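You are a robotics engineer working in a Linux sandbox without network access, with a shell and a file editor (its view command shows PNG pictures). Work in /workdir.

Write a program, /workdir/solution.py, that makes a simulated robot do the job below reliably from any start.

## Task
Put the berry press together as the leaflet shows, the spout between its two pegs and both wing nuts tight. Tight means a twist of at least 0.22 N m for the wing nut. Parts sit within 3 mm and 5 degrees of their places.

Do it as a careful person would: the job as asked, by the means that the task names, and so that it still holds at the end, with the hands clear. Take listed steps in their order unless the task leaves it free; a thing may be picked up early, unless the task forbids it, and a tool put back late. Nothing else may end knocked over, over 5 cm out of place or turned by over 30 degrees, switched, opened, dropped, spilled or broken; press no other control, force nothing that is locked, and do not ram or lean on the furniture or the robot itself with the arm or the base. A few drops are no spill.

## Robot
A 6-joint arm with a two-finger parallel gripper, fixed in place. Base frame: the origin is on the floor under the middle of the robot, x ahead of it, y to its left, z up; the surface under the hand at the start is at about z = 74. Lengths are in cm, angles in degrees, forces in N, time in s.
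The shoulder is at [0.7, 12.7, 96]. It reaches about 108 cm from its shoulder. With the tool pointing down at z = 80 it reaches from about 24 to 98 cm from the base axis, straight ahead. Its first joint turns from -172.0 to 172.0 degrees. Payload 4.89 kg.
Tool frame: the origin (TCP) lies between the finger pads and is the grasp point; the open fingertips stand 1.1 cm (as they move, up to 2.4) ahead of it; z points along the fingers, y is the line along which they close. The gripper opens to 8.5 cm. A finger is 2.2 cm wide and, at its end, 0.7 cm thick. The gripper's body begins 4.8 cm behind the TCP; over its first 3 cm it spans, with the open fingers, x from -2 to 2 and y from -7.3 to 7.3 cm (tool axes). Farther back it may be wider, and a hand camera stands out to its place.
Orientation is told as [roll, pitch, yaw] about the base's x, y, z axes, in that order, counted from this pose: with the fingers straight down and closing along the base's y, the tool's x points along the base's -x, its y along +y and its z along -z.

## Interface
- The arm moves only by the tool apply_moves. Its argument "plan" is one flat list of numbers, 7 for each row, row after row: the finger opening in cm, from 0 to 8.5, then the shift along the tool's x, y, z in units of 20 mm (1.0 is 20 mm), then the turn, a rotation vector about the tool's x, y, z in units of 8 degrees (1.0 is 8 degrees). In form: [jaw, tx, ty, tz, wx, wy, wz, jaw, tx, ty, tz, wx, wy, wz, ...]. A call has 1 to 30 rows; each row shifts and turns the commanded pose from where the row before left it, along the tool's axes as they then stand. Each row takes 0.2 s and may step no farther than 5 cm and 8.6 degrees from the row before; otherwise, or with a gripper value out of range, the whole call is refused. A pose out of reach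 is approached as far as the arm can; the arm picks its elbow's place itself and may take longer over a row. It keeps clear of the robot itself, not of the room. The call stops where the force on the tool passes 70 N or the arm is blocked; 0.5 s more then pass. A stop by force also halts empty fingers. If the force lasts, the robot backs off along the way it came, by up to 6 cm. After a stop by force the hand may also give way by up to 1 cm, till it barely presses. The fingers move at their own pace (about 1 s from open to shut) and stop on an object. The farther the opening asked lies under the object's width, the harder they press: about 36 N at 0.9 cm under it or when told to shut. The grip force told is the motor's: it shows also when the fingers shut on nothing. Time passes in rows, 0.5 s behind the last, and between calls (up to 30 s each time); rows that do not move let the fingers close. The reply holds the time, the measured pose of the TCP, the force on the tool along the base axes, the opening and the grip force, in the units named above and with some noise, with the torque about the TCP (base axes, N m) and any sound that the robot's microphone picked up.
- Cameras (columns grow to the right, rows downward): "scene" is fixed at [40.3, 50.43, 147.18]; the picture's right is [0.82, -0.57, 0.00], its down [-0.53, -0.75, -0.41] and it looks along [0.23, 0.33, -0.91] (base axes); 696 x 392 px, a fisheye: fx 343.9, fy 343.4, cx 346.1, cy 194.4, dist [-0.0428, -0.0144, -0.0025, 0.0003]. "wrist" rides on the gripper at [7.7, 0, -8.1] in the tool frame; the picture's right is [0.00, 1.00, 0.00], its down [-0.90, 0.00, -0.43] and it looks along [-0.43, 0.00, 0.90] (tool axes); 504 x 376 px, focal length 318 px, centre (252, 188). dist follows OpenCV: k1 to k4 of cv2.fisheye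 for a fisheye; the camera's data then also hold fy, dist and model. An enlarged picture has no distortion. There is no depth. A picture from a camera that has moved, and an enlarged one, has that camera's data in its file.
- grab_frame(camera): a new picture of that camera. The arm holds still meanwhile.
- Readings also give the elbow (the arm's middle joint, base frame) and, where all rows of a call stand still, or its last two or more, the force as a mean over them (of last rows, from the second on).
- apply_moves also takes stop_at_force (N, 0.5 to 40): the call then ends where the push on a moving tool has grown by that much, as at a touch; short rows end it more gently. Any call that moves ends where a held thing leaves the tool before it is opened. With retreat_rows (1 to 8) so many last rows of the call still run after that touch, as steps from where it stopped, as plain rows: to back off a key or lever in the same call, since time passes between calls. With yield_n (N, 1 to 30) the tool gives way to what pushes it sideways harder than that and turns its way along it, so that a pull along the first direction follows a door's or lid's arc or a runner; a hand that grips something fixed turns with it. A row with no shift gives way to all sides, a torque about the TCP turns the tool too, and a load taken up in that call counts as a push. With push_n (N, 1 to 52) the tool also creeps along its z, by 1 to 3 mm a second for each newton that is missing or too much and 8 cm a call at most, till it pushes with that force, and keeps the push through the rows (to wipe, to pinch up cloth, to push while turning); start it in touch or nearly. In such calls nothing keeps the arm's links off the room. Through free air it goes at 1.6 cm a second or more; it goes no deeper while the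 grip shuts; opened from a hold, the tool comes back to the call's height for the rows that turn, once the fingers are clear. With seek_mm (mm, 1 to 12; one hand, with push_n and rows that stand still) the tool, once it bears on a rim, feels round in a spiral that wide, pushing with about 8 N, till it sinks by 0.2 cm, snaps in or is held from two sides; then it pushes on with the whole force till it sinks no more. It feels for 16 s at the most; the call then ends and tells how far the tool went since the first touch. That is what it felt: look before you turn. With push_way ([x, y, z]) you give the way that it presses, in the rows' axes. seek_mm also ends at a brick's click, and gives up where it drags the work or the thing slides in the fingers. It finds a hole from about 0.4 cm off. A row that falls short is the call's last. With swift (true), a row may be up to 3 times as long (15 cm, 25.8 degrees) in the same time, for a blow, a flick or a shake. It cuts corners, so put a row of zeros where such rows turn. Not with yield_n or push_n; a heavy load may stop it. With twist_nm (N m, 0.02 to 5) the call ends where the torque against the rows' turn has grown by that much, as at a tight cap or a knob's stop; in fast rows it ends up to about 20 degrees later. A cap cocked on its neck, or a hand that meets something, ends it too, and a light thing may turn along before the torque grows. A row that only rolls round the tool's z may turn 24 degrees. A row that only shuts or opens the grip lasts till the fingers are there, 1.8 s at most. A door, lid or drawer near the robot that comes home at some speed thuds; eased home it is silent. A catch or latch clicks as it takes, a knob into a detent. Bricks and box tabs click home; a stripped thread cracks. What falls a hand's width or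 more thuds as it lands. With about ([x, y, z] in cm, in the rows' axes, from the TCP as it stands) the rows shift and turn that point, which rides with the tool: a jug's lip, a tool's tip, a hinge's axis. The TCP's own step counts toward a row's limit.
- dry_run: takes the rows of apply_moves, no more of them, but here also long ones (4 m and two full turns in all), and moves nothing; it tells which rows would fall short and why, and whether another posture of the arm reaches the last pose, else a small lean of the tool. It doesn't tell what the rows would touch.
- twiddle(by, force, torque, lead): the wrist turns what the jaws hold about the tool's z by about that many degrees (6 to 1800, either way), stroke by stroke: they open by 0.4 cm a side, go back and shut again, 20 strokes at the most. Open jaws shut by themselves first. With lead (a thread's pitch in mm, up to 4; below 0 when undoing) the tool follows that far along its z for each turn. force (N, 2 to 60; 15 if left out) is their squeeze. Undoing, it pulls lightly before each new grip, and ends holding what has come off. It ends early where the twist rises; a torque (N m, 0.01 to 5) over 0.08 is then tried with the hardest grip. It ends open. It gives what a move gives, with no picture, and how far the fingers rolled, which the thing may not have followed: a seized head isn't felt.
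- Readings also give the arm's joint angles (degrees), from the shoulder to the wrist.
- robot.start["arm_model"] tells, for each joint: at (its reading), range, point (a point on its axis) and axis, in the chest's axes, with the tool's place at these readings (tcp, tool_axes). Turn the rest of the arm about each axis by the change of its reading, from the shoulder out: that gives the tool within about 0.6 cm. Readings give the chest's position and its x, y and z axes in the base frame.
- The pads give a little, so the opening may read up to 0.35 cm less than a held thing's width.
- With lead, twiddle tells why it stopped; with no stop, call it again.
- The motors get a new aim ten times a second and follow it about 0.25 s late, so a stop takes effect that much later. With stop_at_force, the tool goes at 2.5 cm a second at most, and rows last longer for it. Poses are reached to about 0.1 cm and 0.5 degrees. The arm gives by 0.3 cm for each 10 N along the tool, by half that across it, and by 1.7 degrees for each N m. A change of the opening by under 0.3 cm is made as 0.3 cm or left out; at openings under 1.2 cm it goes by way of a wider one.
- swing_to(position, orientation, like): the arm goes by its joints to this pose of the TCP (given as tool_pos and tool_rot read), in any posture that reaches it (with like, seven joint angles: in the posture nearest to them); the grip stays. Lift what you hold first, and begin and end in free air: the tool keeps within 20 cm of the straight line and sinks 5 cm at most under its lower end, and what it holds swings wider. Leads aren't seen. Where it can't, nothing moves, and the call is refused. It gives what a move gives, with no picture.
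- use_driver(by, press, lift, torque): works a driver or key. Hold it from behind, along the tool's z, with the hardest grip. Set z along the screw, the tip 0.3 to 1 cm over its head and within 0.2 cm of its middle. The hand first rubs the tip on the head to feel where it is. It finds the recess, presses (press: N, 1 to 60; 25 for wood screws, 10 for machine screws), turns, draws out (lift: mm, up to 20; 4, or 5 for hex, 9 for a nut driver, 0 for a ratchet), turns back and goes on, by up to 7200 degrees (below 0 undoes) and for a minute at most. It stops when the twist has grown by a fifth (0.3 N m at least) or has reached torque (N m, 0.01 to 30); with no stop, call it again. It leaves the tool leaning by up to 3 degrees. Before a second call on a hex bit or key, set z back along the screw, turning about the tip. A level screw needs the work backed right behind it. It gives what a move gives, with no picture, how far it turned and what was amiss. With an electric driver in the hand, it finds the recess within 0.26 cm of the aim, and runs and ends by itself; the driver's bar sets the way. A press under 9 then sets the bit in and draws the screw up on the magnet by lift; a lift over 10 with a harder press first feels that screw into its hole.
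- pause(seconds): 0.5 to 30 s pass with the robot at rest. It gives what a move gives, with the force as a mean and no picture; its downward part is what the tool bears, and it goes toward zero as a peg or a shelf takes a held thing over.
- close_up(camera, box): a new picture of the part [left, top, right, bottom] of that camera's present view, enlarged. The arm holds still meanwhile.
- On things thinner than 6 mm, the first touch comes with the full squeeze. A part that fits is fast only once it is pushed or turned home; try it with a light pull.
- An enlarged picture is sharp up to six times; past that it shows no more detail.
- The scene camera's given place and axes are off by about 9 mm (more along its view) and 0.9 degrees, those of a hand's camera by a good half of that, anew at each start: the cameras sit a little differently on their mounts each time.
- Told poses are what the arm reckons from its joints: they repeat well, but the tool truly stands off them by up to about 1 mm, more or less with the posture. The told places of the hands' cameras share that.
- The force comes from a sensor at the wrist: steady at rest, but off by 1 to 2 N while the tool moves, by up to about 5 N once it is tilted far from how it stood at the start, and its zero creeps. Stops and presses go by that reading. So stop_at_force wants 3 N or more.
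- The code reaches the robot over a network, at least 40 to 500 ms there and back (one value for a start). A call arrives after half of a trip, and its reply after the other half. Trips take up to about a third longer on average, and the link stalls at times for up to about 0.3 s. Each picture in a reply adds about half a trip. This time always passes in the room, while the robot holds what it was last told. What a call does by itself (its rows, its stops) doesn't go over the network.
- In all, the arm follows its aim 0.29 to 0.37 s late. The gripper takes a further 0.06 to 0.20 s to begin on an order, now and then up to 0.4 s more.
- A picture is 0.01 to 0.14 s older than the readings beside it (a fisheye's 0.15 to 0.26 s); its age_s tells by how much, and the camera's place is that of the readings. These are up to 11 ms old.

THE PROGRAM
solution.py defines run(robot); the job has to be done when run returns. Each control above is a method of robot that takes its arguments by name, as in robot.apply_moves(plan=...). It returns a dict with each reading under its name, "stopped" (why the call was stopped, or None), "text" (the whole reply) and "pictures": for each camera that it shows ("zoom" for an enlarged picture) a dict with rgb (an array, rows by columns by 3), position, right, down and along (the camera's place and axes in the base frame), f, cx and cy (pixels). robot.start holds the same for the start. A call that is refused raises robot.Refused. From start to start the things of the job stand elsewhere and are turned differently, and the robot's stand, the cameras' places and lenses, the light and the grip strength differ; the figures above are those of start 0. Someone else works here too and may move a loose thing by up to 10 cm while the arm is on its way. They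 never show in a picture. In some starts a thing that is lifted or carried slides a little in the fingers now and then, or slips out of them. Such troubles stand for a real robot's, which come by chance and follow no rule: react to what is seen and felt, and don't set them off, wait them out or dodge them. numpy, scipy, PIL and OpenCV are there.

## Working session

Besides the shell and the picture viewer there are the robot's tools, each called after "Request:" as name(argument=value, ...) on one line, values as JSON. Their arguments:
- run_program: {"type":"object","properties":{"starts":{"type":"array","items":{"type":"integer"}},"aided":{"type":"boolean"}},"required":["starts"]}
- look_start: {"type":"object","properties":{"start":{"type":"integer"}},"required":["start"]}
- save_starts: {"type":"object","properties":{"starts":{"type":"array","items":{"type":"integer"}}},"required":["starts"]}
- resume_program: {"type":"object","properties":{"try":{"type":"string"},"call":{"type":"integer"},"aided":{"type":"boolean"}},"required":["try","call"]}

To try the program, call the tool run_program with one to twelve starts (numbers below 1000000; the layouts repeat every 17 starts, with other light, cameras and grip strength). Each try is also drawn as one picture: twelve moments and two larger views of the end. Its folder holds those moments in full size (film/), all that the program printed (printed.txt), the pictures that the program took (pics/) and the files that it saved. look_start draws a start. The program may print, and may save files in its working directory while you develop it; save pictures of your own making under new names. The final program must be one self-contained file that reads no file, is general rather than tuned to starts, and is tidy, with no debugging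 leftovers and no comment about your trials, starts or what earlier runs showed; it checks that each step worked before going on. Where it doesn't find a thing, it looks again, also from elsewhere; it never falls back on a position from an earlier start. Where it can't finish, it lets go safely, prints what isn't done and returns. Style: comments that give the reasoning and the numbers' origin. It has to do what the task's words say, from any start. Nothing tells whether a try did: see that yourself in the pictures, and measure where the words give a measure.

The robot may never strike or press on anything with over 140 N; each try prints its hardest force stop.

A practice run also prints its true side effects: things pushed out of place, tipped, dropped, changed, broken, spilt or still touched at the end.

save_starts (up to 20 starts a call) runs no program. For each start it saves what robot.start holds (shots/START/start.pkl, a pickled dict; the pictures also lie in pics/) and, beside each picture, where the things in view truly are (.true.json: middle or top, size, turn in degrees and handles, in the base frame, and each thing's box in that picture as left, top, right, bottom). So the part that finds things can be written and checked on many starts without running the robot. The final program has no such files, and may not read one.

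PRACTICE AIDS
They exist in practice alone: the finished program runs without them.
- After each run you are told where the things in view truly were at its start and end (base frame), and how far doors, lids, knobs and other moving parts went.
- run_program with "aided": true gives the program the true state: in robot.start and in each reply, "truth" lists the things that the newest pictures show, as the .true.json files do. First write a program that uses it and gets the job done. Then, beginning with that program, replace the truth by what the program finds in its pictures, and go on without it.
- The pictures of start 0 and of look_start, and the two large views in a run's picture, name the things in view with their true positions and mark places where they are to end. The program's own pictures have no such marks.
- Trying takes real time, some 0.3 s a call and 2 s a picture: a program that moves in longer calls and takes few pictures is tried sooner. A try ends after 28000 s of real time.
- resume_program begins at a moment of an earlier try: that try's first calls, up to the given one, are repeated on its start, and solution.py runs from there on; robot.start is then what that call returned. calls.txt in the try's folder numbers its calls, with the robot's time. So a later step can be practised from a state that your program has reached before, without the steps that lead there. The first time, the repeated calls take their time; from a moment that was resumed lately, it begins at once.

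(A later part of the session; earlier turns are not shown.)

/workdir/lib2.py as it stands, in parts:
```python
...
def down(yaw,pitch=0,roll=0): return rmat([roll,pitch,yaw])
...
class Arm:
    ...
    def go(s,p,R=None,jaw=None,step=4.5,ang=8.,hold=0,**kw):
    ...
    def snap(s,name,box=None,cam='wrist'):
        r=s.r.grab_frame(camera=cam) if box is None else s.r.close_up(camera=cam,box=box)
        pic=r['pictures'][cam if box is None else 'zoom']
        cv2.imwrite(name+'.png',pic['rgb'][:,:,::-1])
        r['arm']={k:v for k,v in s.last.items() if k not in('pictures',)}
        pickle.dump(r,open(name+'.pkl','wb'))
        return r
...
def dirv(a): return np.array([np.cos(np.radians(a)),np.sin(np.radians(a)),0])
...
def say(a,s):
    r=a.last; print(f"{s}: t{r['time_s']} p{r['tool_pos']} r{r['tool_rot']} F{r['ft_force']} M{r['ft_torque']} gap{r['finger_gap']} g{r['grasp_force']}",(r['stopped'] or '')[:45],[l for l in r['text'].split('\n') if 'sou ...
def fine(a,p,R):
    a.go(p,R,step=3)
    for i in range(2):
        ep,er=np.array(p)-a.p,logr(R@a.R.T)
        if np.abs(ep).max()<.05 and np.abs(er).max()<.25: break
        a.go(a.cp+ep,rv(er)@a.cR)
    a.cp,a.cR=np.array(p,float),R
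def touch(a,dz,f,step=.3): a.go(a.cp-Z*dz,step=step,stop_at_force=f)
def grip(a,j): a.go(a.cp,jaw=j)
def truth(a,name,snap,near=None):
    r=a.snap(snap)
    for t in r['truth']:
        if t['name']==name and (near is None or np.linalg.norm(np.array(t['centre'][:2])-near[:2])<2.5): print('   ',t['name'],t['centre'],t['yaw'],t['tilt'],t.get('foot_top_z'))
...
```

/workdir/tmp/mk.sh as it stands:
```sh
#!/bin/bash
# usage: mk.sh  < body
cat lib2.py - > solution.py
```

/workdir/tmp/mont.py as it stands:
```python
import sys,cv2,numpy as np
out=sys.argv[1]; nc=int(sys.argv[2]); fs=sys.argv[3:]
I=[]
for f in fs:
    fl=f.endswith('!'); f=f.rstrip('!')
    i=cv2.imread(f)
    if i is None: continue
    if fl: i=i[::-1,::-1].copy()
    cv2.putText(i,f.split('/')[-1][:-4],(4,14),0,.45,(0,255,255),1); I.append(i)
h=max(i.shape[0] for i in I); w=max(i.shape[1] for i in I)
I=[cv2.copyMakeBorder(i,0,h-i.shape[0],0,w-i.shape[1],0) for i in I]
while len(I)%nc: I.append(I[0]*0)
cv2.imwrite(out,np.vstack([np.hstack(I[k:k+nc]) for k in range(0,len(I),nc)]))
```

```bash
cd /workdir && cat tmp/fitdims.py && sed -n '/^def run/,$p' solution.py
```

```text
import sys,glob,pickle,cv2,numpy as np
from scipy.optimize import least_squares
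from scipy.ndimage import map_coordinates, gaussian_filter1d
from scipy.spatial.transform import Rotation as Rot
def rv(v): return Rot.from_rotvec(np.asarray(v,float),degrees=True).as_matrix()
def load(f):
    r=pickle.load(open(f,'rb')); p=list(r['pictures'].values())[0]
    R=np.stack([p['right'],p['down'],p['along']],1); u,_,vt=np.linalg.svd(R); R=u@vt
    return dict(n=f.split('/')[-1][:-4],rgb=p['rgb'],im=p['rgb'].astype(np.float32),R=R,p=np.array(p['position']),f=p['f'],c=np.array([p['cx'],p['cy']]))
def cam(v,c): return v['R']@rv(c[:3]),v['p']+v['R']@c[3:6]
def pr(v,c,P):
    R,p=cam(v,c); q=(P-p)@R; return q[...,:2]/q[...,2:]*v['f']*(1+(c[6] if len(c)>6 else 0))+v['c']-.5
Z=np.array([0,0,1.])
def unit(a): return a/np.linalg.norm(a,axis=-1,keepdims=True)
# every edge: (name,P,T,n1,n2,r,mode)
def line(name,a,b,n1,n2,r=0,mode='sil',n=8):
    a,b=np.array(a,float),np.array(b,float); u=(np.arange(n)+1.)/(n+1)
    o=np.ones((n,1)); return (name,a+u[:,None]*(b-a),o*unit(b-a),o*np.array(n1),o*np.array(n2),r,mode)
def circ(name,x,y,z,rad,up=1,out=1,r=0,mode='sil',n=32):
    t=np.arange(n)*2*np.pi/n; e=np.c_[np.cos(t),np.sin(t),0*t]
    return (name,[x,y,z]+rad*e,np.cross(Z,e),e*out,np.ones((n,1))*Z*up,r,mode)
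def octa(name,z,ap,up=1,out=1,mode='sil',half=None,n=6):
    E=[]
    for k in range(8):
        e=np.array([np.cos(k*np.pi/4),np.sin(k*np.pi/4),0]); t=np.cross(Z,e); h=half or ap*.414
        E.append(line(name,e*ap+Z*z-t*h,e*ap+Z*z+t*h,e*out,Z*up,0,mode,n))
    return E
def tube(name,x,y,z0,z1,rad,n=8):
    return [line(name,[x,y,z0],[x,y,z1],[0,0,0],[0,0,0],rad*s,'tube',n) for s in(1,-1)]
def box(name,c,h,r=0,mode='sil',n=10):
    E=[];I=np.eye(3);c=np.array(c,float);h=np.array(h,float)
    for i in range(3):
        j,k=(i+1)%3,(i+2)%3
        for s in(1,-1):
            for t in(1,-1):
                m=c+s*h[j]*I[j]+t*h[k]*I[k]
                E.append(line(name+('v' if i==2 else 't' if m[2]>c[2] else 'b'),m-(h[i]-r)*I[i],m+(h[i]-r)*I[i],s*I[j],t*I[k],r,mode,(2 if i==2 else n)))
    return E
def points(E,eye):
    P_,T_,ok_,nm=[],[],[],[]
    for name,P,T,n1,n2,r,mode in E:
        v=unit(eye-P); N=unit(np.cross(T,v))
        if mode=='tube': Q=P+r*N; ok=np.ones(len(P),bool)
        else:
            a,b=(n1*v).sum(1),(n2*v).sum(1)
            N=N*np.sign((N*(n1+n2)).sum(1)+1e-12)[:,None]
            ok=(a*b<0) if mode=='sil' else (np.maximum(a,b)>.05)
            if mode=='crease': ok=np.minimum(a,b)>.05
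            Q=P-r*(n1+n2)+r*N
        P_.append(Q);T_.append(T);ok_.append(ok);nm+=[name]*len(P)
    return np.vstack(P_),np.vstack(T_),np.concatenate(ok_),np.array(nm)
def search(v,u,n,L):
    s=np.arange(-L-2,L+2.01,.5); t=np.c_[-n[:,1],n[:,0]]
    prof=0
    for k in(-2,-1,0,1,2):
        q=u[:,None]+s[None,:,None]*n[:,None]+k*t[:,None]
        prof=prof+cv2.remap(v['im'],q[...,0].astype(np.float32),q[...,1].astype(np.float32),cv2.INTER_CUBIC)/5
    g=np.linalg.norm(gaussian_filter1d(prof,1.4,axis=1,order=1),axis=2)*2
    pk=np.zeros_like(g,bool); pk[:,4:-4]=(g[:,4:-4]>g[:,3:-5])&(g[:,4:-4]>=g[:,5:-3])
    sc=np.where(pk,g*np.exp(-.5*(s/(L*.7))**2),0); i=np.clip(sc.argmax(1),1,len(s)-2); r=np.arange(len(u))
    a,b,c=g[r,i-1],g[r,i],g[r,i+1]
    return s[i]+.25*(a-c)/np.minimum(a-2*b+c,-1e-6),np.where(pk[r,i],b,0)
def fit(jobs,X,free,Ls=(.35,.25,.15,.1,.08),show=None):
    """jobs: (view, fn(X)->(edges,(x,y,z,yaw)))"""
    def geo(v,fn,X):
        E,(x,y,z,yaw)=fn(X); c=np.array([X['c%d'%i] for i in range(7)]); R=rv([0,0,yaw]); o=np.array([x,y,z])
        P,T,ok,nm=points(E,R.T@(cam(v,c)[1]-o)); P=P@R.T+o
        return c,P,T@R.T,ok,nm
    for L in Ls:
        M=[]
        for v,fn in jobs:
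            c,P,T,ok,nm=geo(v,fn,X); u=pr(v,c,P); t=unit(pr(v,c,P+.01*T)-u); n=np.c_[-t[:,1],t[:,0]]
            sc=v['f']/np.median(np.linalg.norm(P-v['p'],axis=1))
            ok&=(u[:,0]>6)&(u[:,0]<497)&(u[:,1]>6)&(u[:,1]<369)
            d,g=search(v,u,n,max(1.5,round(L*sc))); ok&=g>4
            M.append((u+d[:,None]*n,n,ok,sc,nm))
        def res(x,full=False):
            Y=dict(X,**dict(zip(free,x))); o=[]
            for (v,fn),(q,n,ok,sc,nm) in zip(jobs,M):
                c,P,_,_,_=geo(v,fn,Y); o.append((((pr(v,c,P)-q)*n).sum(1)/sc)[ok])
            return o if full else np.concatenate(o+[(x-np.array([X[k] for k in free]))*.05])
        x0=np.array([X[k] for k in free],float); s=least_squares(lambda d:res(x0+d),x0*0,loss="cauchy",f_scale=L/4,max_nfev=8); s.x=s.x+x0; X=dict(X,**dict(zip(free,s.x)))
    print({k:round(float(X[k]),3) for k in free}); r=res(s.x,True)
    nm=np.concatenate([m[4][m[2]] for m in M]); ra=np.concatenate(r)
    print('  '.join(f'{k}:{(nm==k).sum()}/{np.median(abs(ra[nm==k])):.3f}' for k in sorted(set(nm))))
    print('  '.join(f"{v['n']}:{np.median(abs(x)):.3f}" for (v,_),x in zip(jobs,r)))
    if show:
        I=[]
        for (v,fn),(q,n,ok,sc,nm) in list(zip(jobs,M)):
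            if v['n'] not in show: continue
            c,P,_,vis,_=geo(v,fn,X); im=cv2.resize(v['rgb'][:,:,::-1],None,fx=1.5,fy=1.5,interpolation=cv2.INTER_CUBIC)
            for a in (pr(v,c,P)[vis]+.5)*1.5-.5: cv2.circle(im,tuple(int(t*16) for t in a),14,(0,0,255),-1,cv2.LINE_AA,4)
            I.append(im)
        while len(I)%2: I.append(I[0]*0)
        cv2.imwrite('tmp/m1.png',np.vstack([np.hstack(I[k:k+2]) for k in range(0,len(I),2)]))
    return X
def base(X):
    E=box('plate',[0,0,X['bh']/2],[X['bx'],X['by'],X['bh']/2],X['br'])
    for s in(1,-1):
        x=s*X['rx']
        E+=[circ('collar',x,0,X['ch'],X['cr'],mode='any',n=16)]+tube('rod',x,0,4,15,X['rr'])+tube('thread',x,0,17,21,X['tr'],4)+[circ('tip',x,0,X['th'],X['tipr'],mode='any',n=10)]
        for a,b in((X['p1x'],X['p1y']),(X['p2x'],X['p2y']),(X['p3x'],X['p3y'])):
            E+=[circ('peg',s*a,b,X['ph'],X['pr'],mode='any',n=8)]
    return E,(X['Bx'],X['By'],X['z'],X['Bw'])
def hoop(X):
    return octa('top',X['hh'],X['ho'])+octa('bot',0,X['ho2'],-1)+octa('in',X['hh'],X['hi'],1,-1),(X['Hx'],X['Hy'],X['z'],X['Hw'])
def pan(X):
    E=[circ('rimo',0,0,X['Ph'],X['Po'],n=48),circ('rimi',0,0,X['Ph'],X['Pi'],1,-1,n=48)]
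    E+=octa('oct',X['Oh'],X['Oo'])+octa('floor',X['Fh'],X['Fo'],mode='any',half=1.8)
    return E,(X['Px'],X['Py'],X['z'],X['Pw'])
X=dict(zip(['c%d'%i for i in range(7)],[0.199,-0.14,0.22,0.09,0.635,0.496,0]))
X.update(z=74,bh=2,bx=12.5,by=9.5,br=.25,rx=10.7,ch=2.6,cr=1.1,rr=.5,tr=.5,th=21.6,tipr=.35,p1x=6.25,p1y=6.25,p2x=7.2,p2y=-5.05,p3x=1.7,p3y=-9.05,ph=3.5,pr=.25,Bx=58.7,By=39.6,Bw=-45,
 hh=2.3,ho=6.65,ho2=6.65,hi=5.3,Hx=52.4,Hy=67.5,Hw=-126,Ph=2.8,Po=8.25,Pi=7.85,Oh=2.5,Oo=6.7,Fh=2.5,Fo=4.9,Px=74.63,Py=21.42,Pw=-43)
D='runs/006_start0/'
if __name__=='__main__':
    J=[(load(D+f'base{i}z.pkl'),base) for i in range(11)]
    X=fit(J,X,['c0','c1','c2','c3','c4','c5','Bx','By','Bw','bh'],(.4,.3,.2))
    X=fit(J,X,'c0 c1 c2 c3 c4 c5 Bx By Bw bh bx by br rx ch cr rr tr th tipr p1x p1y p2x p2y p3x p3y ph pr'.split(),(.25,.2,.15,.12),show=['base1z','base7z'])
    pickle.dump(X,open('tmp/X.pkl','wb'))
def run(robot):
    a=Arm(robot); a.jaw=5.5
    M=np.array([92.538,17.272,0]); w=42.78
    R=down(w); p=M+dirv(w)*-4
    a.go(p+Z*82,R); fine(a,p+Z*76.7,R); grip(a,0); say(a,'beam')
    for i in range(6):
        a.go(a.cp+Z*1,step=1,hold=3); say(a,'up'); truth(a,'press beam','b0')
    a.go([78,12,102],step=3); say(a,'up');truth(a,'press beam','b0')
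```

```bash
cd /workdir && tmp/mk.sh <<'E'
def run(robot):
    a=Arm(robot); a.jaw=0
    R=down(Bw); p=B-4*dirv(Bw)
    a.go(p+Z*102,R); fine(a,p+Z*99.3,R); say(a,'over'); truth(a,'press beam','b1'); 
    a.snap('b1z',[150,180,350,330])
    for i in range(4):
        touch(a,1.6,6); say(a,'down'); truth(a,'press beam','b2_%d'%i)
        if a.last['stopped']: break
    print(a.last['text'])
E
```

```text
(no output)
```

Request:
resume_program(try="029_start0", call=291, aided=true)

```text
start 0: the program ran to its end; ended at 553 s after 14 calls; force stops 0; side effects: bp beam is still touched; picture: runs/030_start0/film.png
truly, at the start (base frame, cm): juice pan middle [73.4, 20.1, 75.4], turned -43.0 degrees; press stave middle [22.8, 50.7, 80.3], turned 36.0 degrees; press stave middle [25.8, 46.7, 80.3], turned 36.0 degrees; press stave middle [28.8, 42.7, 80.3], turned 36.0 degrees; press stave middle [31.8, 38.6, 80.3], turned 36.0 degrees; press stave middle [28.3, 54.7, 80.3], turned 36.0 degrees; press stave middle [31.3, 50.7, 80.3], turned 36.0 degrees; press stave middle [34.2, 46.7, 80.3], turned 36.0 degrees; press stave middle [37.2, 42.7, 80.3], turned 36.0 degrees; basket hoop middle [52.4, 67.5, 75.1], turned -126.0 degrees; press ram middle [42.1, 84.0, 80.0], turned 45.0 degrees; press beam middle [92.5, 17.3, 75.1], turned 43.0 degrees; wing nut middle [64.5, -2.7, 75.2], turned 135.0 degrees; wing nut middle [90.7, 5.1, 75.2], turned 18.0 degrees; berry press base middle [58.7, 39.6, 84.8], turned -45.0 degrees; stave holder middle [30.0, 46.7, 75.4], turned -54.0 degrees
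truly, at the end (base frame, cm): juice pan middle [57.4, 38.3, 78.0], turned -45.0 degrees; press stave middle [54.7, 35.6, 82.5], turned -45.0 degrees; press stave middle [58.7, 34.0, 82.5], turned 0.0 degrees; press stave middle [64.4, 39.6, 82.5], turned -91.0 degrees; press stave middle [53.0, 39.6, 82.5], turned 90.0 degrees; press stave middle [58.7, 45.4, 82.5], turned 180.0 degrees; press stave middle [62.7, 43.7, 82.5], turned -46.0 degrees; basket hoop middle [58.7, 39.8, 87.2], turned -46.0 degrees; press ram middle [58.7, 39.6, 84.8], turned 24.0 degrees; press beam middle [58.6, 39.6, 91.9], turned -45.0 degrees; wing nut middle [90.7, 5.1, 75.2], turned 18.0 degrees; berry press base middle [58.7, 39.6, 84.8], turned -45.0 degrees; stave holder middle [30.0, 46.7, 75.4], turned -54.0 degrees; leaflet middle [84.8, 52.8, 87.3], turned -40.0 degrees
over: t542.3 p[55.86, 42.5, 99.31] r[0.2, 0.0, -45.0] F[0.2, -0.2, -1.1] M[0.07, 0.05, 0.02] gap3.6 g35.8  
    press beam [58.7, 39.7, 97.8] -45.0 0 [96.7, 98.9]
down: t545.3 p[55.79, 42.45, 97.7] r[0.1, 0.0, -45.0] F[0.3, -0.8, -1.2] M[0.15, 0.07, 0.01] gap3.6 g35.6  
    press beam [58.6, 39.6, 96.2] -45.0 0 [95.1, 97.3]
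down: t547.8 p[55.86, 42.46, 96.08] r[0.1, 0.0, -45.0] F[0.4, -0.7, -1.2] M[0.13, 0.08, 0.03] gap3.6 g35.6  
    press beam [58.6, 39.6, 94.6] -45.0 0 [93.4, 95.7]
down: t550.3 p[55.85, 42.5, 94.49] r[0.2, 0.0, -45.0] F[0.3, -0.3, -0.8] M[0.04, 0.07, 0.04] gap3.6 g36.0  
    press beam [58.7, 39.7, 93.0] -45.0 0 [91.9, 94.1]
down: t552.9 p[55.8, 42.42, 93.41] r[0.2, -0.1, -45.0] F[0.8, -0.4, 0.6] M[0.05, 0.08, 0.02] gap3.6 g35.9 stopped in row 6: the force on the tool chang 
    press beam [58.6, 39.6, 91.9] -45.0 0 [90.8, 93.0]
time_s: 552.9
tool_pos: [55.8, 42.42, 93.41]
tool_rot: [0.2, -0.1, -45.0]
ft_force: [0.8, -0.4, 0.6]
ft_torque: [0.05, 0.08, 0.02]
finger_gap: 3.6
grasp_force: 35.9
joint angles: [28.6, 25.8, 0.0, 89.4, 115.4, 90.0, 73.6]
elbow: [21.91, 9.5, 134.3]
joints allow a turn about the tool's z of: [100.0, -240.0]
chest position: [0.0, 0.02, 96.02]
chest axes: [[1.0, 0.0, 0.0], [0.0, 1.0, 0.0], [0.0, 0.0, 1.0]]
stopped in row 6: the force on the tool changed by as much as was asked; the commanded pose now lies on the row's line, as far along as the tool got
```

```bash
cd /workdir && python3 tmp/mont.py tmp/m.png 3 runs/030_start0/b1.png runs/030_start0/b1z.png runs/030_start0/b2_0.png runs/030_start0/b2_3.png runs/030_start0/film/$(ls runs/030_start0/film | tail -1); ls runs/030_start0/film; tail -2 runs/030_start0/calls.txt
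```

```text
00_512s.png
01_512s.png
02_512s.png
03_539s.png
04_539s.png
05_539s.png
06_539s.png
07_539s.png
08_539s.png
09_553s.png
10_553s.png
11_553s.png
304 552.9 s apply_moves
305 553.2 s grab_frame
```

View /workdir/tmp/m.png

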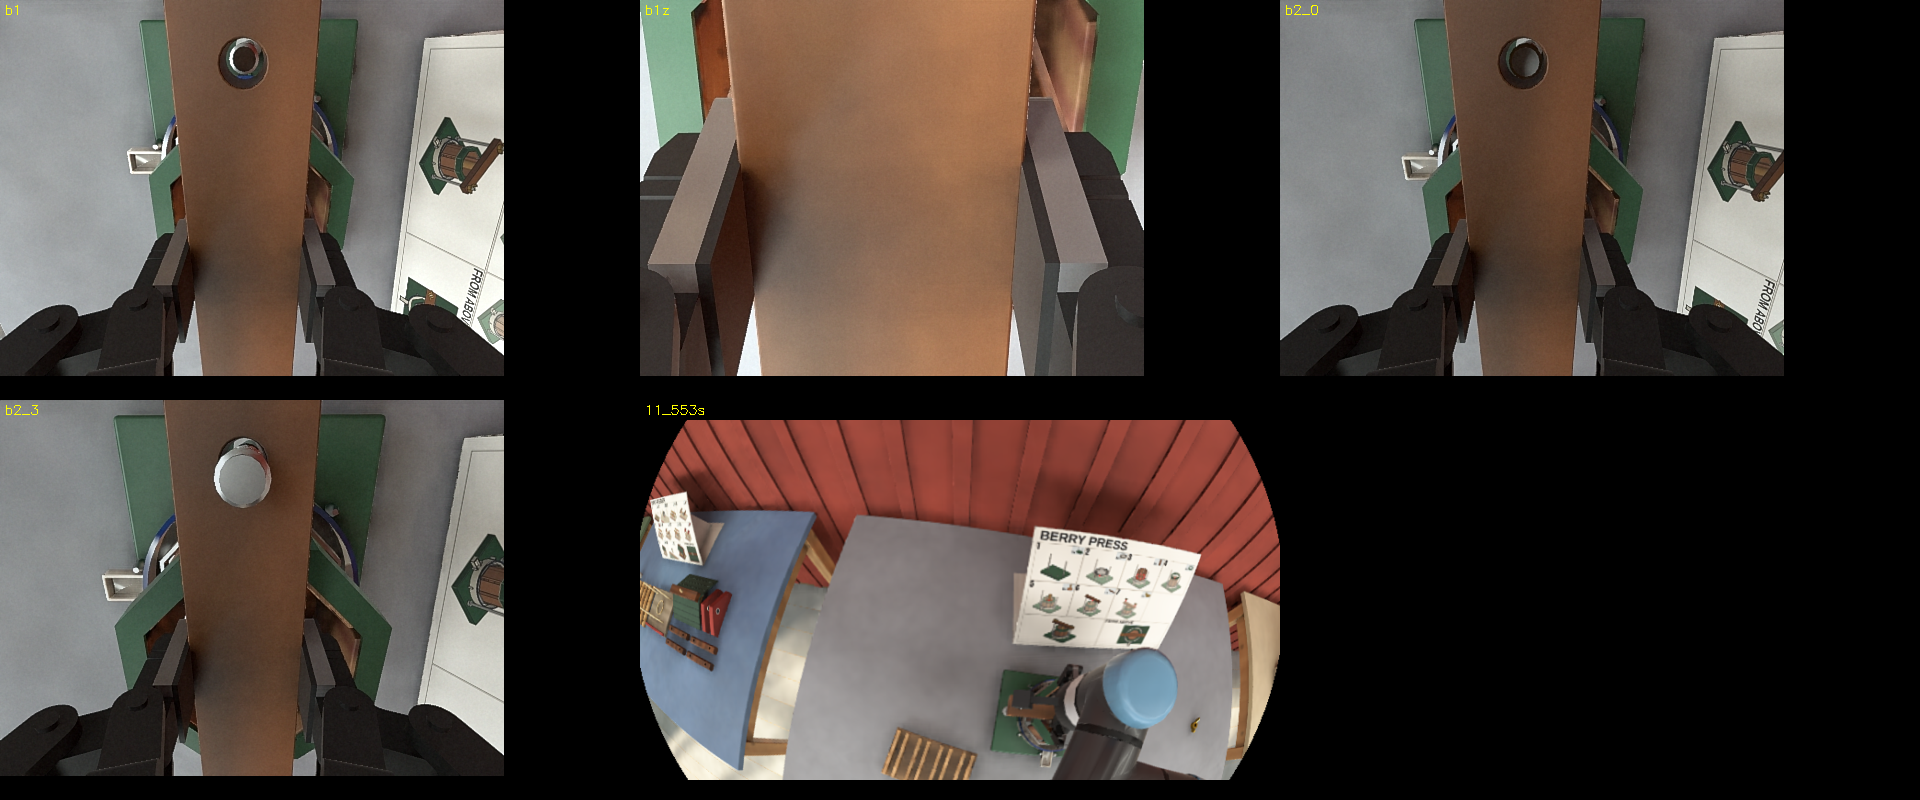

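```bash
cd /workdir && tmp/mk.sh <<'E'
def run(robot):
    a=Arm(robot); a.jaw=0
    grip(a,5.); a.go(a.cp+Z*10); say(a,'rel'); truth(a,'press beam','b1')
    N=np.array([64.498,-2.736,0]); R=down(-45)
    a.go([*N[:2],103],R,jaw=3.6); a.go(N+Z*82); fine(a,N+Z*76.6,R); grip(a,0); say(a,'nut')
    a.go(N+Z*102); truth(a,'wing nut','n0')
    p=B+10.4*dirv(Bw); R=down(30)
    a.go(p+Z*102,R); fine(a,p+Z*99.2,R); say(a,'over'); truth(a,'wing nut','n1')
    touch(a,4,5); say(a,'down'); truth(a,'wing nut','n2')
    a.snap('n2z',[170,170,330,290])
E
```

```text
(no output)
```

Request:
resume_program(try="030_start0", call=305, aided=true)

```text
start 0: the program ran to its end; ended at 578 s after 17 calls; force stops 0; side effects: bp nut0 is still touched; picture: runs/031_start0/film.png
truly, at the start (base frame, cm): juice pan middle [73.4, 20.1, 75.4], turned -43.0 degrees; press stave middle [22.8, 50.7, 80.3], turned 36.0 degrees; press stave middle [25.8, 46.7, 80.3], turned 36.0 degrees; press stave middle [28.8, 42.7, 80.3], turned 36.0 degrees; press stave middle [31.8, 38.6, 80.3], turned 36.0 degrees; press stave middle [28.3, 54.7, 80.3], turned 36.0 degrees; press stave middle [31.3, 50.7, 80.3], turned 36.0 degrees; press stave middle [34.2, 46.7, 80.3], turned 36.0 degrees; press stave middle [37.2, 42.7, 80.3], turned 36.0 degrees; basket hoop middle [52.4, 67.5, 75.1], turned -126.0 degrees; press ram middle [42.1, 84.0, 80.0], turned 45.0 degrees; press beam middle [92.5, 17.3, 75.1], turned 43.0 degrees; wing nut middle [64.5, -2.7, 75.2], turned 135.0 degrees; wing nut middle [90.7, 5.1, 75.2], turned 18.0 degrees; berry press base middle [58.7, 39.6, 84.8], turned -45.0 degrees; stave holder middle [30.0, 46.7, 75.4], turned -54.0 degrees
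truly, at the end (base frame, cm): juice pan middle [57.4, 38.3, 78.0], turned -45.0 degrees; press stave middle [54.7, 35.6, 82.5], turned -45.0 degrees; press stave middle [58.7, 34.0, 82.5], turned 0.0 degrees; press stave middle [64.4, 39.6, 82.5], turned -91.0 degrees; press stave middle [54.7, 43.7, 82.5], turned -135.0 degrees; press stave middle [53.0, 39.6, 82.5], turned 90.0 degrees; press stave middle [62.7, 43.7, 82.5], turned -46.0 degrees; press stave middle [62.7, 35.6, 82.5], turned 44.0 degrees; basket hoop middle [58.7, 39.8, 87.2], turned -46.0 degrees; press ram middle [58.7, 39.6, 84.8], turned 24.0 degrees; press beam middle [58.6, 39.6, 91.9], turned -45.0 degrees; wing nut middle [66.0, 32.2, 95.1], turned -150.0 degrees; berry press base middle [58.7, 39.6, 84.8], turned -45.0 degrees; leaflet middle [84.8, 52.8, 87.3], turned -40.0 degrees; stave holder middle [30.0, 46.7, 75.4], turned -54.0 degrees
rel: t556.3 p[55.83, 42.47, 103.57] r[0.1, -0.2, -45.0] F[-0.2, -0.1, -0.4] M[0.01, -0.03, 0.0] gap5.04 g0.0  
    press beam [58.6, 39.6, 91.9] -45.0 0 [90.8, 93.0]
nut: t566.0 p[64.51, -2.78, 76.62] r[0.0, 0.2, -45.0] F[0.1, -0.7, 1.0] M[0.08, -0.02, 0.01] gap2.16 g35.8  
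    wing nut [64.4, -2.7, 100.5] 135.0 0 [99.3, 101.7]
    wing nut [90.7, 5.1, 75.2] 18.0 0 [74.0, 76.4]
over: t573.8 p[66.11, 32.27, 99.17] r[0.3, 0.1, 29.9] F[0.4, -0.4, -0.2] M[0.05, 0.05, 0.01] gap2.16 g35.9  
    wing nut [66.0, 32.2, 97.7] -150.0 0 [96.5, 99.0]
    wing nut [90.7, 5.1, 75.2] 18.0 0 [74.0, 76.4]
down: t577.5 p[66.12, 32.27, 96.55] r[0.2, 0.1, 29.9] F[0.5, -0.5, 0.3] M[0.05, 0.1, 0.02] gap2.16 g36.0 stopped in row 12: the force on the tool chan 
    wing nut [66.0, 32.2, 95.1] -150.0 0 [93.9, 96.3]
    wing nut [90.7, 5.1, 75.2] 18.0 0 [74.0, 76.4]
```

```bash
cd /workdir && tail -2 runs/031_start0/calls.txt && tmp/mk.sh <<'E'
def run(robot):
    a=Arm(robot); a.jaw=0
    print(a.last['joint angles'])
    def roll(deg,dz=0,jaw=0,n=None,**kw):
        n=n or int(np.ceil(abs(deg)/20))
        a.last=robot.apply_moves(plan=[jaw,0,0,dz/2/n,0,0,deg/8/n]*n,**kw)
    def nut(t):
        r=robot.grab_frame(camera='wrist')
        for t_ in r['truth']:
            if t_['name']=='wing nut' and t_['centre'][2]>80: print('    ',t_['centre'],t_['yaw'],t_['tilt'],t_['foot_top_z'])
    roll(-80); say(a,'back'); nut(0)
    for i in range(3):
        roll(80,push_n=5); say(a,'turn'); nut(0)
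    print(a.last['text'])
    a.last=robot.apply_moves(plan=[0,0,0,-.05,0,0,0]*3+[0,0,0,0,0,0,0]*2); say(a,'pull'); nut(0)
    a.last=robot.apply_moves(plan=[0,0,0,-.05,0,0,0]*2+[0,0,0,0,0,0,0]*2); say(a,'pull'); nut(0)
E
```

```text
321 577.7 s grab_frame
322 578.1 s close_up
```

Request:
resume_program(try="031_start0", call=322, aided=true)

```text
start 0: the program ran to its end; ended at 591 s after 12 calls; force stops 0; side effects: bp nut0 is still touched; picture: runs/032_start0/film.png
truly, at the start (base frame, cm): juice pan middle [73.4, 20.1, 75.4], turned -43.0 degrees; press stave middle [22.8, 50.7, 80.3], turned 36.0 degrees; press stave middle [25.8, 46.7, 80.3], turned 36.0 degrees; press stave middle [28.8, 42.7, 80.3], turned 36.0 degrees; press stave middle [31.8, 38.6, 80.3], turned 36.0 degrees; press stave middle [28.3, 54.7, 80.3], turned 36.0 degrees; press stave middle [31.3, 50.7, 80.3], turned 36.0 degrees; press stave middle [34.2, 46.7, 80.3], turned 36.0 degrees; press stave middle [37.2, 42.7, 80.3], turned 36.0 degrees; basket hoop middle [52.4, 67.5, 75.1], turned -126.0 degrees; press ram middle [42.1, 84.0, 80.0], turned 45.0 degrees; press beam middle [92.5, 17.3, 75.1], turned 43.0 degrees; wing nut middle [64.5, -2.7, 75.2], turned 135.0 degrees; wing nut middle [90.7, 5.1, 75.2], turned 18.0 degrees; berry press base middle [58.7, 39.6, 84.8], turned -45.0 degrees; stave holder middle [30.0, 46.7, 75.4], turned -54.0 degrees
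truly, at the end (base frame, cm): juice pan middle [55.9, 35.6, 78.0], turned -27.0 degrees; press stave middle [54.2, 32.2, 82.5], turned -27.0 degrees; press stave middle [58.5, 31.8, 82.5], turned 18.0 degrees; press stave middle [62.2, 39.0, 82.5], turned -72.0 degrees; press stave middle [51.6, 39.8, 82.5], turned -117.0 degrees; press stave middle [51.5, 35.5, 82.5], turned 108.0 degrees; press stave middle [55.0, 42.7, 82.5], turned -162.0 degrees; press stave middle [59.3, 42.3, 82.5], turned -28.0 degrees; press stave middle [61.9, 34.6, 82.5], turned 63.0 degrees; basket hoop middle [56.7, 37.4, 87.2], turned -27.0 degrees; press ram middle [56.7, 37.2, 84.8], turned 42.0 degrees; press beam middle [56.7, 37.3, 91.9], turned -26.0 degrees; wing nut middle [66.1, 32.5, 95.0], turned 26.0 degrees; berry press base middle [56.7, 37.1, 84.8], turned -26.0 degrees; leaflet middle [84.8, 52.8, 87.3], turned -40.0 degrees; stave holder middle [30.0, 46.7, 75.4], turned -54.0 degrees
[16.8, 27.9, 0.0, 81.2, 108.9, 89.8, -13.1]
back: t580.0 p[66.05, 32.47, 96.4] r[0.3, -0.2, 105.9] F[-0.7, 6.7, -2.9] M[0.06, -0.01, -2.56] gap3.49 g36.0  
     [66.1, 32.5, 95.1] -128.0 0 [93.9, 96.3]
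turn: t582.2 p[66.0, 32.46, 96.33] r[0.4, 0.1, 30.9] F[-3.8, 4.5, 3.8] M[0.13, 0.0, 0.06] gap2.11 g35.1  
     [66.1, 32.5, 95.1] 177.0 0 [93.9, 96.3]
turn: t584.4 p[66.0, 32.59, 96.29] r[0.2, 0.7, -49.2] F[-1.5, 7.6, 3.6] M[0.23, 0.05, 0.05] gap2.11 g35.9  
     [66.1, 32.5, 95.0] 97.0 0 [93.8, 96.2]
turn: t586.5 p[66.04, 32.45, 96.27] r[-0.4, 0.1, -129.4] F[-1.6, 2.7, 4.0] M[0.2, -0.01, 0.05] gap2.04 g35.5  
     [66.1, 32.5, 95.0] 26.0 0 [93.8, 96.2]
time_s: 586.5
tool_pos: [66.04, 32.45, 96.27]
tool_rot: [-0.4, 0.1, -129.4]
ft_force: [-1.6, 2.7, 4.0]
ft_torque: [0.2, -0.01, 0.05]
finger_gap: 2.04
grasp_force: 35.5
joint angles: [16.9, 28.1, 0.0, 81.3, 109.2, 89.6, 146.3]
elbow: [24.89, 6.49, 133.51]
joints allow a turn about the tool's z of: [20.0, -320.0]
chest position: [-0.01, 0.02, 96.02]
chest axes: [[1.0, 0.0, 0.0001], [0.0, 1.0, -0.0001], [-0.0001, 0.0001, 1.0]]
pull: t588.9 p[66.04, 32.44, 96.27] r[-0.5, 0.1, -129.7] F[0.4, 3.4, -1.9] M[0.15, 0.05, 0.04] gap2.04 g35.8  
     [66.1, 32.5, 95.0] 26.0 0 [93.8, 96.2]
pull: t591.0 p[66.04, 32.44, 96.27] r[-0.5, 0.1, -129.7] F[-1.4, 5.0, -6.0] M[0.13, -0.01, 0.02] gap2.04 g35.6  
     [66.1, 32.5, 95.0] 26.0 0 [93.8, 96.2]
```

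```bash
cd /workdir && tmp/mk.sh <<'E'
def run(robot):
    a=Arm(robot); a.jaw=0
    def roll(deg,dz=0,jaw=0,n=None,hold=0,**kw):
        n=n or int(np.ceil(abs(deg)/22))
        a.last=robot.apply_moves(plan=[jaw,0,0,dz/2/n,0,0,deg/8/n]*n+[jaw,0,0,0,0,0,0]*hold,**kw)
    def nut(t=0):
        r=robot.grab_frame(camera='wrist')
        for t_ in r['truth']:
            if t_['name'] in('wing nut','press beam','berry press base') and t_['centre'][2]>80: print('    ',t_['name'],t_['centre'],t_['yaw'],t_['tilt'],end='')
        print()
    def jaw(j): a.last=robot.apply_moves(plan=[j,0,0,0,0,0,0])
    for i in range(16):
        roll(180,.075,n=15,twist_nm=.12); say(a,'turn %d'%i)
        if a.last['stopped']: break
        jaw(6); roll(-180,jaw=6); jaw(0); say(a,'  shut')
        if i%3==0: nut()
    print(a.last['text']); nut()
    for i in range(10):
        roll(2,hold=3); say(a,'step')
        if abs(a.last['ft_torque'][2])>.45: break
    nut()
E
```

```text
(no output)
```

Request:
resume_program(try="031_start0", call=322, aided=true)

```text
start 0: the program ran to its end; ended at 718 s after 57 calls; force stops 0; side effects: bp beam is still touched; bp nut0 is still touched; picture: runs/033_start0/film.png
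truly, at the start (base frame, cm): juice pan middle [73.4, 20.1, 75.4], turned -43.0 degrees; press stave middle [22.8, 50.7, 80.3], turned 36.0 degrees; press stave middle [25.8, 46.7, 80.3], turned 36.0 degrees; press stave middle [28.8, 42.7, 80.3], turned 36.0 degrees; press stave middle [31.8, 38.6, 80.3], turned 36.0 degrees; press stave middle [28.3, 54.7, 80.3], turned 36.0 degrees; press stave middle [31.3, 50.7, 80.3], turned 36.0 degrees; press stave middle [34.2, 46.7, 80.3], turned 36.0 degrees; press stave middle [37.2, 42.7, 80.3], turned 36.0 degrees; basket hoop middle [52.4, 67.5, 75.1], turned -126.0 degrees; press ram middle [42.1, 84.0, 80.0], turned 45.0 degrees; press beam middle [92.5, 17.3, 75.1], turned 43.0 degrees; wing nut middle [64.5, -2.7, 75.2], turned 135.0 degrees; wing nut middle [90.7, 5.1, 75.2], turned 18.0 degrees; berry press base middle [58.7, 39.6, 84.8], turned -45.0 degrees; stave holder middle [30.0, 46.7, 75.4], turned -54.0 degrees
truly, at the end (base frame, cm): juice pan middle [57.4, 38.3, 78.0], turned -45.0 degrees; press stave middle [58.7, 34.0, 82.5], turned -1.0 degrees; press stave middle [64.4, 39.6, 82.5], turned -91.0 degrees; press stave middle [54.7, 43.7, 82.5], turned -135.0 degrees; press stave middle [53.0, 39.6, 82.5], turned 90.0 degrees; press stave middle [58.7, 45.4, 82.5], turned 180.0 degrees; press stave middle [62.7, 43.7, 82.5], turned -46.0 degrees; press stave middle [62.7, 35.6, 82.5], turned 44.0 degrees; basket hoop middle [58.7, 39.8, 87.2], turned -46.0 degrees; press ram middle [58.7, 39.6, 84.8], turned 24.0 degrees; press beam middle [58.7, 39.6, 92.0], turned -45.0 degrees; wing nut middle [66.0, 32.2, 94.3], turned 51.0 degrees; berry press base middle [58.7, 39.6, 84.8], turned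 -45.0 degrees; leaflet middle [84.8, 52.8, 87.3], turned -40.0 degrees; stave holder middle [30.0, 46.7, 75.4], turned -54.0 degrees
 t683.0 p[66.09, 32.26, 95.17] r[-0.1, 0.2, 30.1] F[0.4, -0.3, 0.0] M[-0.07, 0.0, 0.02] gap2.16 g35.3  
turn 9: t687.3 p[66.02, 32.22, 95.09] r[-0.2, -0.1, -149.9] F[-2.1, -3.4, 1.7] M[0.05, 0.12, 0.06] gap2.16 g36.2  
  shut: t694.3 p[66.11, 32.26, 95.0] r[-0.1, 0.2, 30.3] F[1.2, -1.6, 0.3] M[-0.03, 0.04, 0.03] gap2.16 g35.7  
     press beam [58.7, 39.6, 92.0] -45.0 4     wing nut [66.0, 32.2, 94.3] -152.0 0     berry press base [58.7, 39.6, 84.8] -45.0 0
turn 10: t699.3 p[66.05, 32.18, 94.94] r[-0.5, 0.1, -106.7] F[0.7, -0.4, 0.0] M[0.0, 0.13, -0.02] gap2.16 g35.8 stopped in row 14: the torque grew by the amo 
time_s: 699.3
tool_pos: [66.05, 32.18, 94.94]
tool_rot: [-0.5, 0.1, -106.7]
ft_force: [0.7, -0.4, 0.0]
ft_torque: [0.0, 0.13, -0.02]
finger_gap: 2.16
grasp_force: 35.8
joint angles: [16.7, 28.6, 0.0, 82.4, 110.7, 89.6, 123.5]
elbow: [25.3, 6.51, 133.3]
joints allow a turn about the tool's z of: [50.0, -290.0]
chest position: [0.0, 0.02, 96.02]
chest axes: [[1.0, 0.0, 0.0], [0.0, 1.0, 0.0], [0.0, 0.0, 1.0]]
stopped in row 14: the torque grew by the amount asked; the commanded pose is now the measured one
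     press beam [58.7, 39.6, 92.0] -45.0 4     wing nut [66.0, 32.2, 94.3] 71.0 0     berry press base [58.7, 39.6, 84.8] -45.0 0
step: t701.5 p[66.05, 32.18, 94.94] r[-0.5, 0.1, -108.1] F[0.8, -0.3, -0.3] M[0.01, 0.11, 0.06] gap2.16 g35.8  
step: t703.4 p[66.04, 32.18, 94.94] r[-0.5, 0.1, -110.1] F[0.7, -0.7, 0.0] M[0.08, 0.12, 0.06] gap2.16 g35.7  
step: t705.1 p[66.04, 32.18, 94.94] r[-0.5, 0.1, -111.9] F[0.5, -0.5, -0.2] M[0.04, 0.07, 0.06] gap2.16 g35.6  
step: t706.9 p[66.04, 32.18, 94.94] r[-0.5, 0.1, -113.8] F[0.5, -0.3, 0.3] M[0.01, 0.08, 0.06] gap2.16 g36.5  
step: t708.7 p[66.04, 32.18, 94.94] r[-0.5, 0.1, -115.8] F[0.5, -0.4, 0.2] M[0.04, 0.07, 0.07] gap2.16 g36.5  
step: t710.4 p[66.04, 32.18, 94.93] r[-0.5, 0.2, -117.8] F[0.6, -0.4, 0.0] M[0.04, 0.08, 0.06] gap2.16 g35.8  
step: t712.2 p[66.04, 32.18, 94.93] r[-0.5, 0.2, -119.8] F[0.7, -0.3, 0.3] M[0.03, 0.1, 0.06] gap2.16 g36.1  
step: t714.0 p[66.04, 32.18, 94.93] r[-0.5, 0.2, -122.0] F[0.3, -0.1, 0.2] M[-0.02, 0.04, 0.07] gap2.16 g36.1  
step: t715.8 p[66.03, 32.18, 94.93] r[-0.5, 0.2, -123.9] F[0.6, -0.3, 0.4] M[0.0, 0.1, 0.05] gap2.16 g36.3  
step: t717.5 p[66.03, 32.18, 94.93] r[-0.5, 0.2, -125.8] F[1.0, -0.5, 0.1] M[0.03, 0.12, 0.08] gap2.16 g35.7  
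     press beam [58.7, 39.6, 92.0] -45.0 4     wing nut [66.0, 32.2, 94.3] 51.0 0     berry press base [58.7, 39.6, 84.8] -45.0 0
```

```bash
cd /workdir && cat runs/033_start0/printed.txt | head -40; python3 tmp/mont.py tmp/m.png 3 $(ls runs/033_start0/pics/*wrist*.png | head -6); ls runs/033_start0 runs/033_start0/pics
```

```text
turn 0: t583.0 p[66.02, 32.23, 96.44] r[-0.2, -0.4, -150.1] F[-1.4, -3.1, 2.6] M[0.04, 0.16, 0.05] gap2.16 g35.6  
  shut: t589.9 p[66.1, 32.27, 96.41] r[0.1, 0.1, 30.2] F[1.5, -1.4, 0.1] M[0.01, 0.11, 0.01] gap2.16 g35.7  
     press beam [58.6, 39.6, 91.9] -45.0 0     wing nut [66.0, 32.2, 95.0] 30.0 0     berry press base [58.7, 39.6, 84.8] -45.0 0
turn 1: t595.0 p[66.01, 32.2, 96.32] r[-0.2, -0.1, -150.2] F[-1.7, -2.8, 2.1] M[-0.01, 0.01, 0.04] gap2.16 g35.6  
  shut: t601.9 p[66.08, 32.27, 96.22] r[0.0, 0.2, 30.2] F[1.1, -2.0, 0.6] M[0.05, 0.03, 0.01] gap2.16 g35.9  
turn 2: t606.2 p[66.04, 32.25, 96.15] r[-0.1, -0.3, -150.1] F[-2.5, -3.5, 2.6] M[0.08, 0.05, 0.04] gap2.16 g35.9  
  shut: t613.1 p[66.1, 32.26, 96.08] r[0.0, 0.1, 30.1] F[1.2, -1.8, -0.1] M[0.0, 0.04, 0.03] gap2.16 g36.1  
turn 3: t617.2 p[66.02, 32.23, 95.99] r[-0.1, -0.3, -149.9] F[-2.2, -3.0, 2.1] M[0.02, 0.11, 0.04] gap2.16 g36.2  
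  shut: t624.1 p[66.08, 32.28, 95.92] r[-0.1, 0.2, 30.2] F[1.0, -1.5, 0.0] M[0.06, 0.06, 0.0] gap2.16 g35.7  
     press beam [58.6, 39.6, 91.9] -45.0 0     wing nut [66.0, 32.2, 94.8] -151.0 0     berry press base [58.7, 39.6, 84.8] -45.0 0
turn 4: t630.5 p[66.04, 32.22, 95.82] r[-0.1, -0.3, -149.7] F[-2.7, -3.4, 2.0] M[0.05, 0.01, 0.04] gap2.16 g36.0  
  shut: t637.4 p[66.12, 32.3, 95.73] r[0.0, 0.4, 30.0] F[0.8, -1.5, -0.1] M[0.02, 0.03, 0.01] gap2.16 g35.3  
turn 5: t642.2 p[66.01, 32.21, 95.68] r[-0.2, -0.3, -150.1] F[-1.5, -3.1, 2.0] M[-0.01, 0.11, 0.05] gap2.16 g35.8  
  shut: t649.1 p[66.09, 32.27, 95.62] r[0.1, 0.2, 30.3] F[1.3, -2.8, 0.0] M[0.09, 0.02, 0.02] gap2.16 g35.8  
turn 6: t653.1 p[66.06, 32.24, 95.53] r[-0.3, -0.1, -149.9] F[-2.5, -3.4, 2.1] M[0.02, 0.03, 0.04] gap2.16 g35.4  
  shut: t660.0 p[66.12, 32.29, 95.43] r[0.1, 0.1, 30.2] F[1.2, -2.1, 0.2] M[0.06, 0.03, 0.0] gap2.16 g35.3  
     press beam [58.6, 39.6, 91.9] -45.0 0     wing nut [66.0, 32.2, 94.6] 28.0 0     berry press base [58.7, 39.6, 84.8] -45.0 0
turn 7: t664.7 p[65.99, 32.21, 95.34] r[-0.1, 0.0, -149.9] F[-1.6, -3.6, -0.2] M[0.05, 0.08, 0.04] gap2.16 g35.9  
  shut: t671.2 p[66.06, 32.25, 95.33] r[-0.1, 0.3, 30.0] F[1.3, -2.0, 0.1] M[-0.03, 0.0, 0.01] gap2.16 g36.2  
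turn 8: t676.0 p[66.07, 32.24, 95.26] r[-0.3, -0.2, -150.0] F[-2.0, -2.6, 2.6] M[-0.02, 0.04, 0.06] gap2.16 g35.8  
  shut: t683.0 p[66.09, 32.26, 95.17] r[-0.1, 0.2, 30.1] F[0.4, -0.3, 0.0] M[-0.07, 0.0, 0.02] gap2.16 g35.3  
turn 9: t687.3 p[66.02, 32.22, 95.09] r[-0.2, -0.1, -149.9] F[-2.1, -3.4, 1.7] M[0.05, 0.12, 0.06] gap2.16 g36.2  
  shut: t694.3 p[66.11, 32.26, 95.0] r[-0.1, 0.2, 30.3] F[1.2, -1.6, 0.3] M[-0.03, 0.04, 0.03] gap2.16 g35.7  
     press beam [58.7, 39.6, 92.0] -45.0 4     wing nut [66.0, 32.2, 94.3] -152.0 0     berry press base [58.7, 39.6, 84.8] -45.0 0
turn 10: t699.3 p[66.05, 32.18, 94.94] r[-0.5, 0.1, -106.7] F[0.7, -0.4, 0.0] M[0.0, 0.13, -0.02] gap2.16 g35.8 stopped in row 14: the torque grew by the amo 
time_s: 699.3
tool_pos: [66.05, 32.18, 94.94]
tool_rot: [-0.5, 0.1, -106.7]
ft_force: [0.7, -0.4, 0.0]
ft_torque: [0.0, 0.13, -0.02]
finger_gap: 2.16
grasp_force: 35.8
joint angles: [16.7, 28.6, 0.0, 82.4, 110.7, 89.6, 123.5]
elbow: [25.3, 6.51, 133.3]
joints allow a turn about the tool's z of: [50.0, -290.0]
chest position: [0.0, 0.02, 96.02]
chest axes: [[1.0, 0.0, 0.0], [0.0, 1.0, 0.0], [0.0, 0.0, 1.0]]
stopped in row 14: the torque grew by the amount asked; the commanded pose is now the measured one
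     press beam [58.7, 39.6, 92.0] -45.0 4     wing nut [66.0, 32.2, 94.3] 71.0 0     berry press base [58.7, 39.6, 84.8] -45.0 0
step: t701.5 p[66.05, 32.18, 94.94] r[-0.5, 0.1, -108.1] F[0.8, -0.3, -0.3] M[0.01, 0.11, 0.06] gap2.16 g35.8  
runs/033_start0:
calls.txt
film
film.png
pics
printed.txt
solution.py

runs/033_start0/pics:
381_zoom.json
381_zoom.png
386_wrist.json
386_wrist.png
400_wrist.json
400_wrist.png
414_wrist.json
414_wrist.png
428_wrist.json
428_wrist.png
430_wrist.json
430_wrist.png
442_wrist.json
442_wrist.png
```

View /workdir/runs/033_start0/film.png

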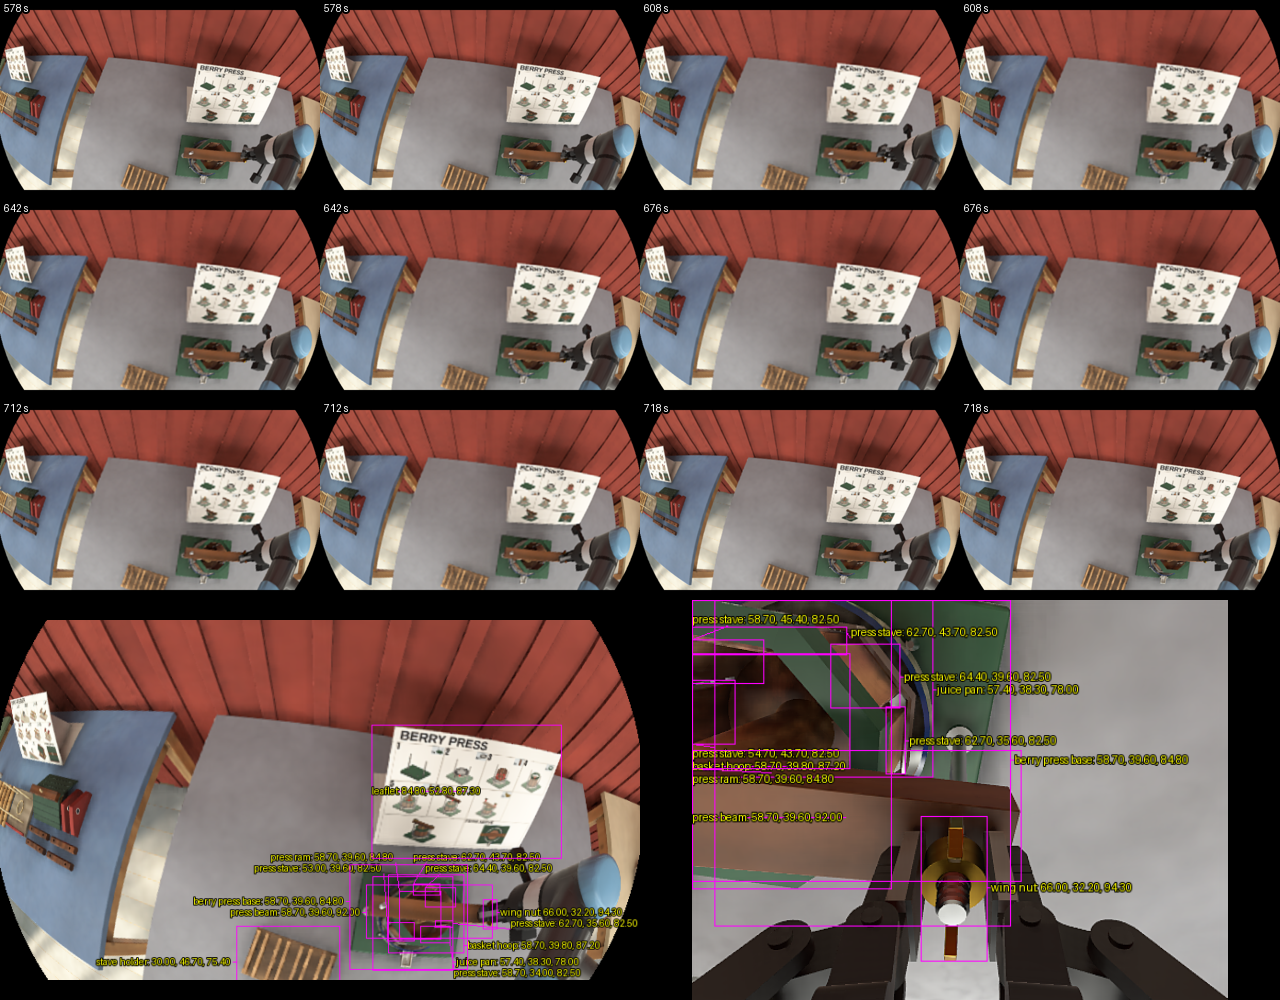

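```bash
cd /workdir && tmp/mk.sh <<'E'
def run(robot):
    a=Arm(robot); a.jaw=0
    def roll(deg,dz=0,jaw=0,n=None,hold=0,**kw):
        n=n or int(np.ceil(abs(deg)/22))
        a.last=robot.apply_moves(plan=[jaw,0,0,dz/2/n,0,0,deg/8/n]*n+[jaw,0,0,0,0,0,0]*hold,**kw)
    def nut(t=0):
        r=robot.grab_frame(camera='wrist')
        for t_ in r['truth']:
            if t_['name'] in('wing nut','press beam','berry press base') and t_['centre'][2]>80: print('    ',t_['name'],t_['centre'],t_['yaw'],t_['tilt'],end='')
        print()
    def jaw(j): a.last=robot.apply_moves(plan=[j,0,0,0,0,0,0])
    for i in range(16):
        roll(180,.075,n=12 if i<10 else 30,twist_nm=.12); say(a,'turn %d'%i)
        if a.last['stopped']: break
        jaw(6); roll(-180,a.p[2]-max(96.0,96.8-.08*i),jaw=6); jaw(0); say(a,'  shut')
        if i>8: nut()
    nut()
    for i in range(14):
        roll(3,hold=3); say(a,'step')
        if abs(a.last['ft_torque'][2])>.45: break
    nut()
E
```

```text
(no output)
```

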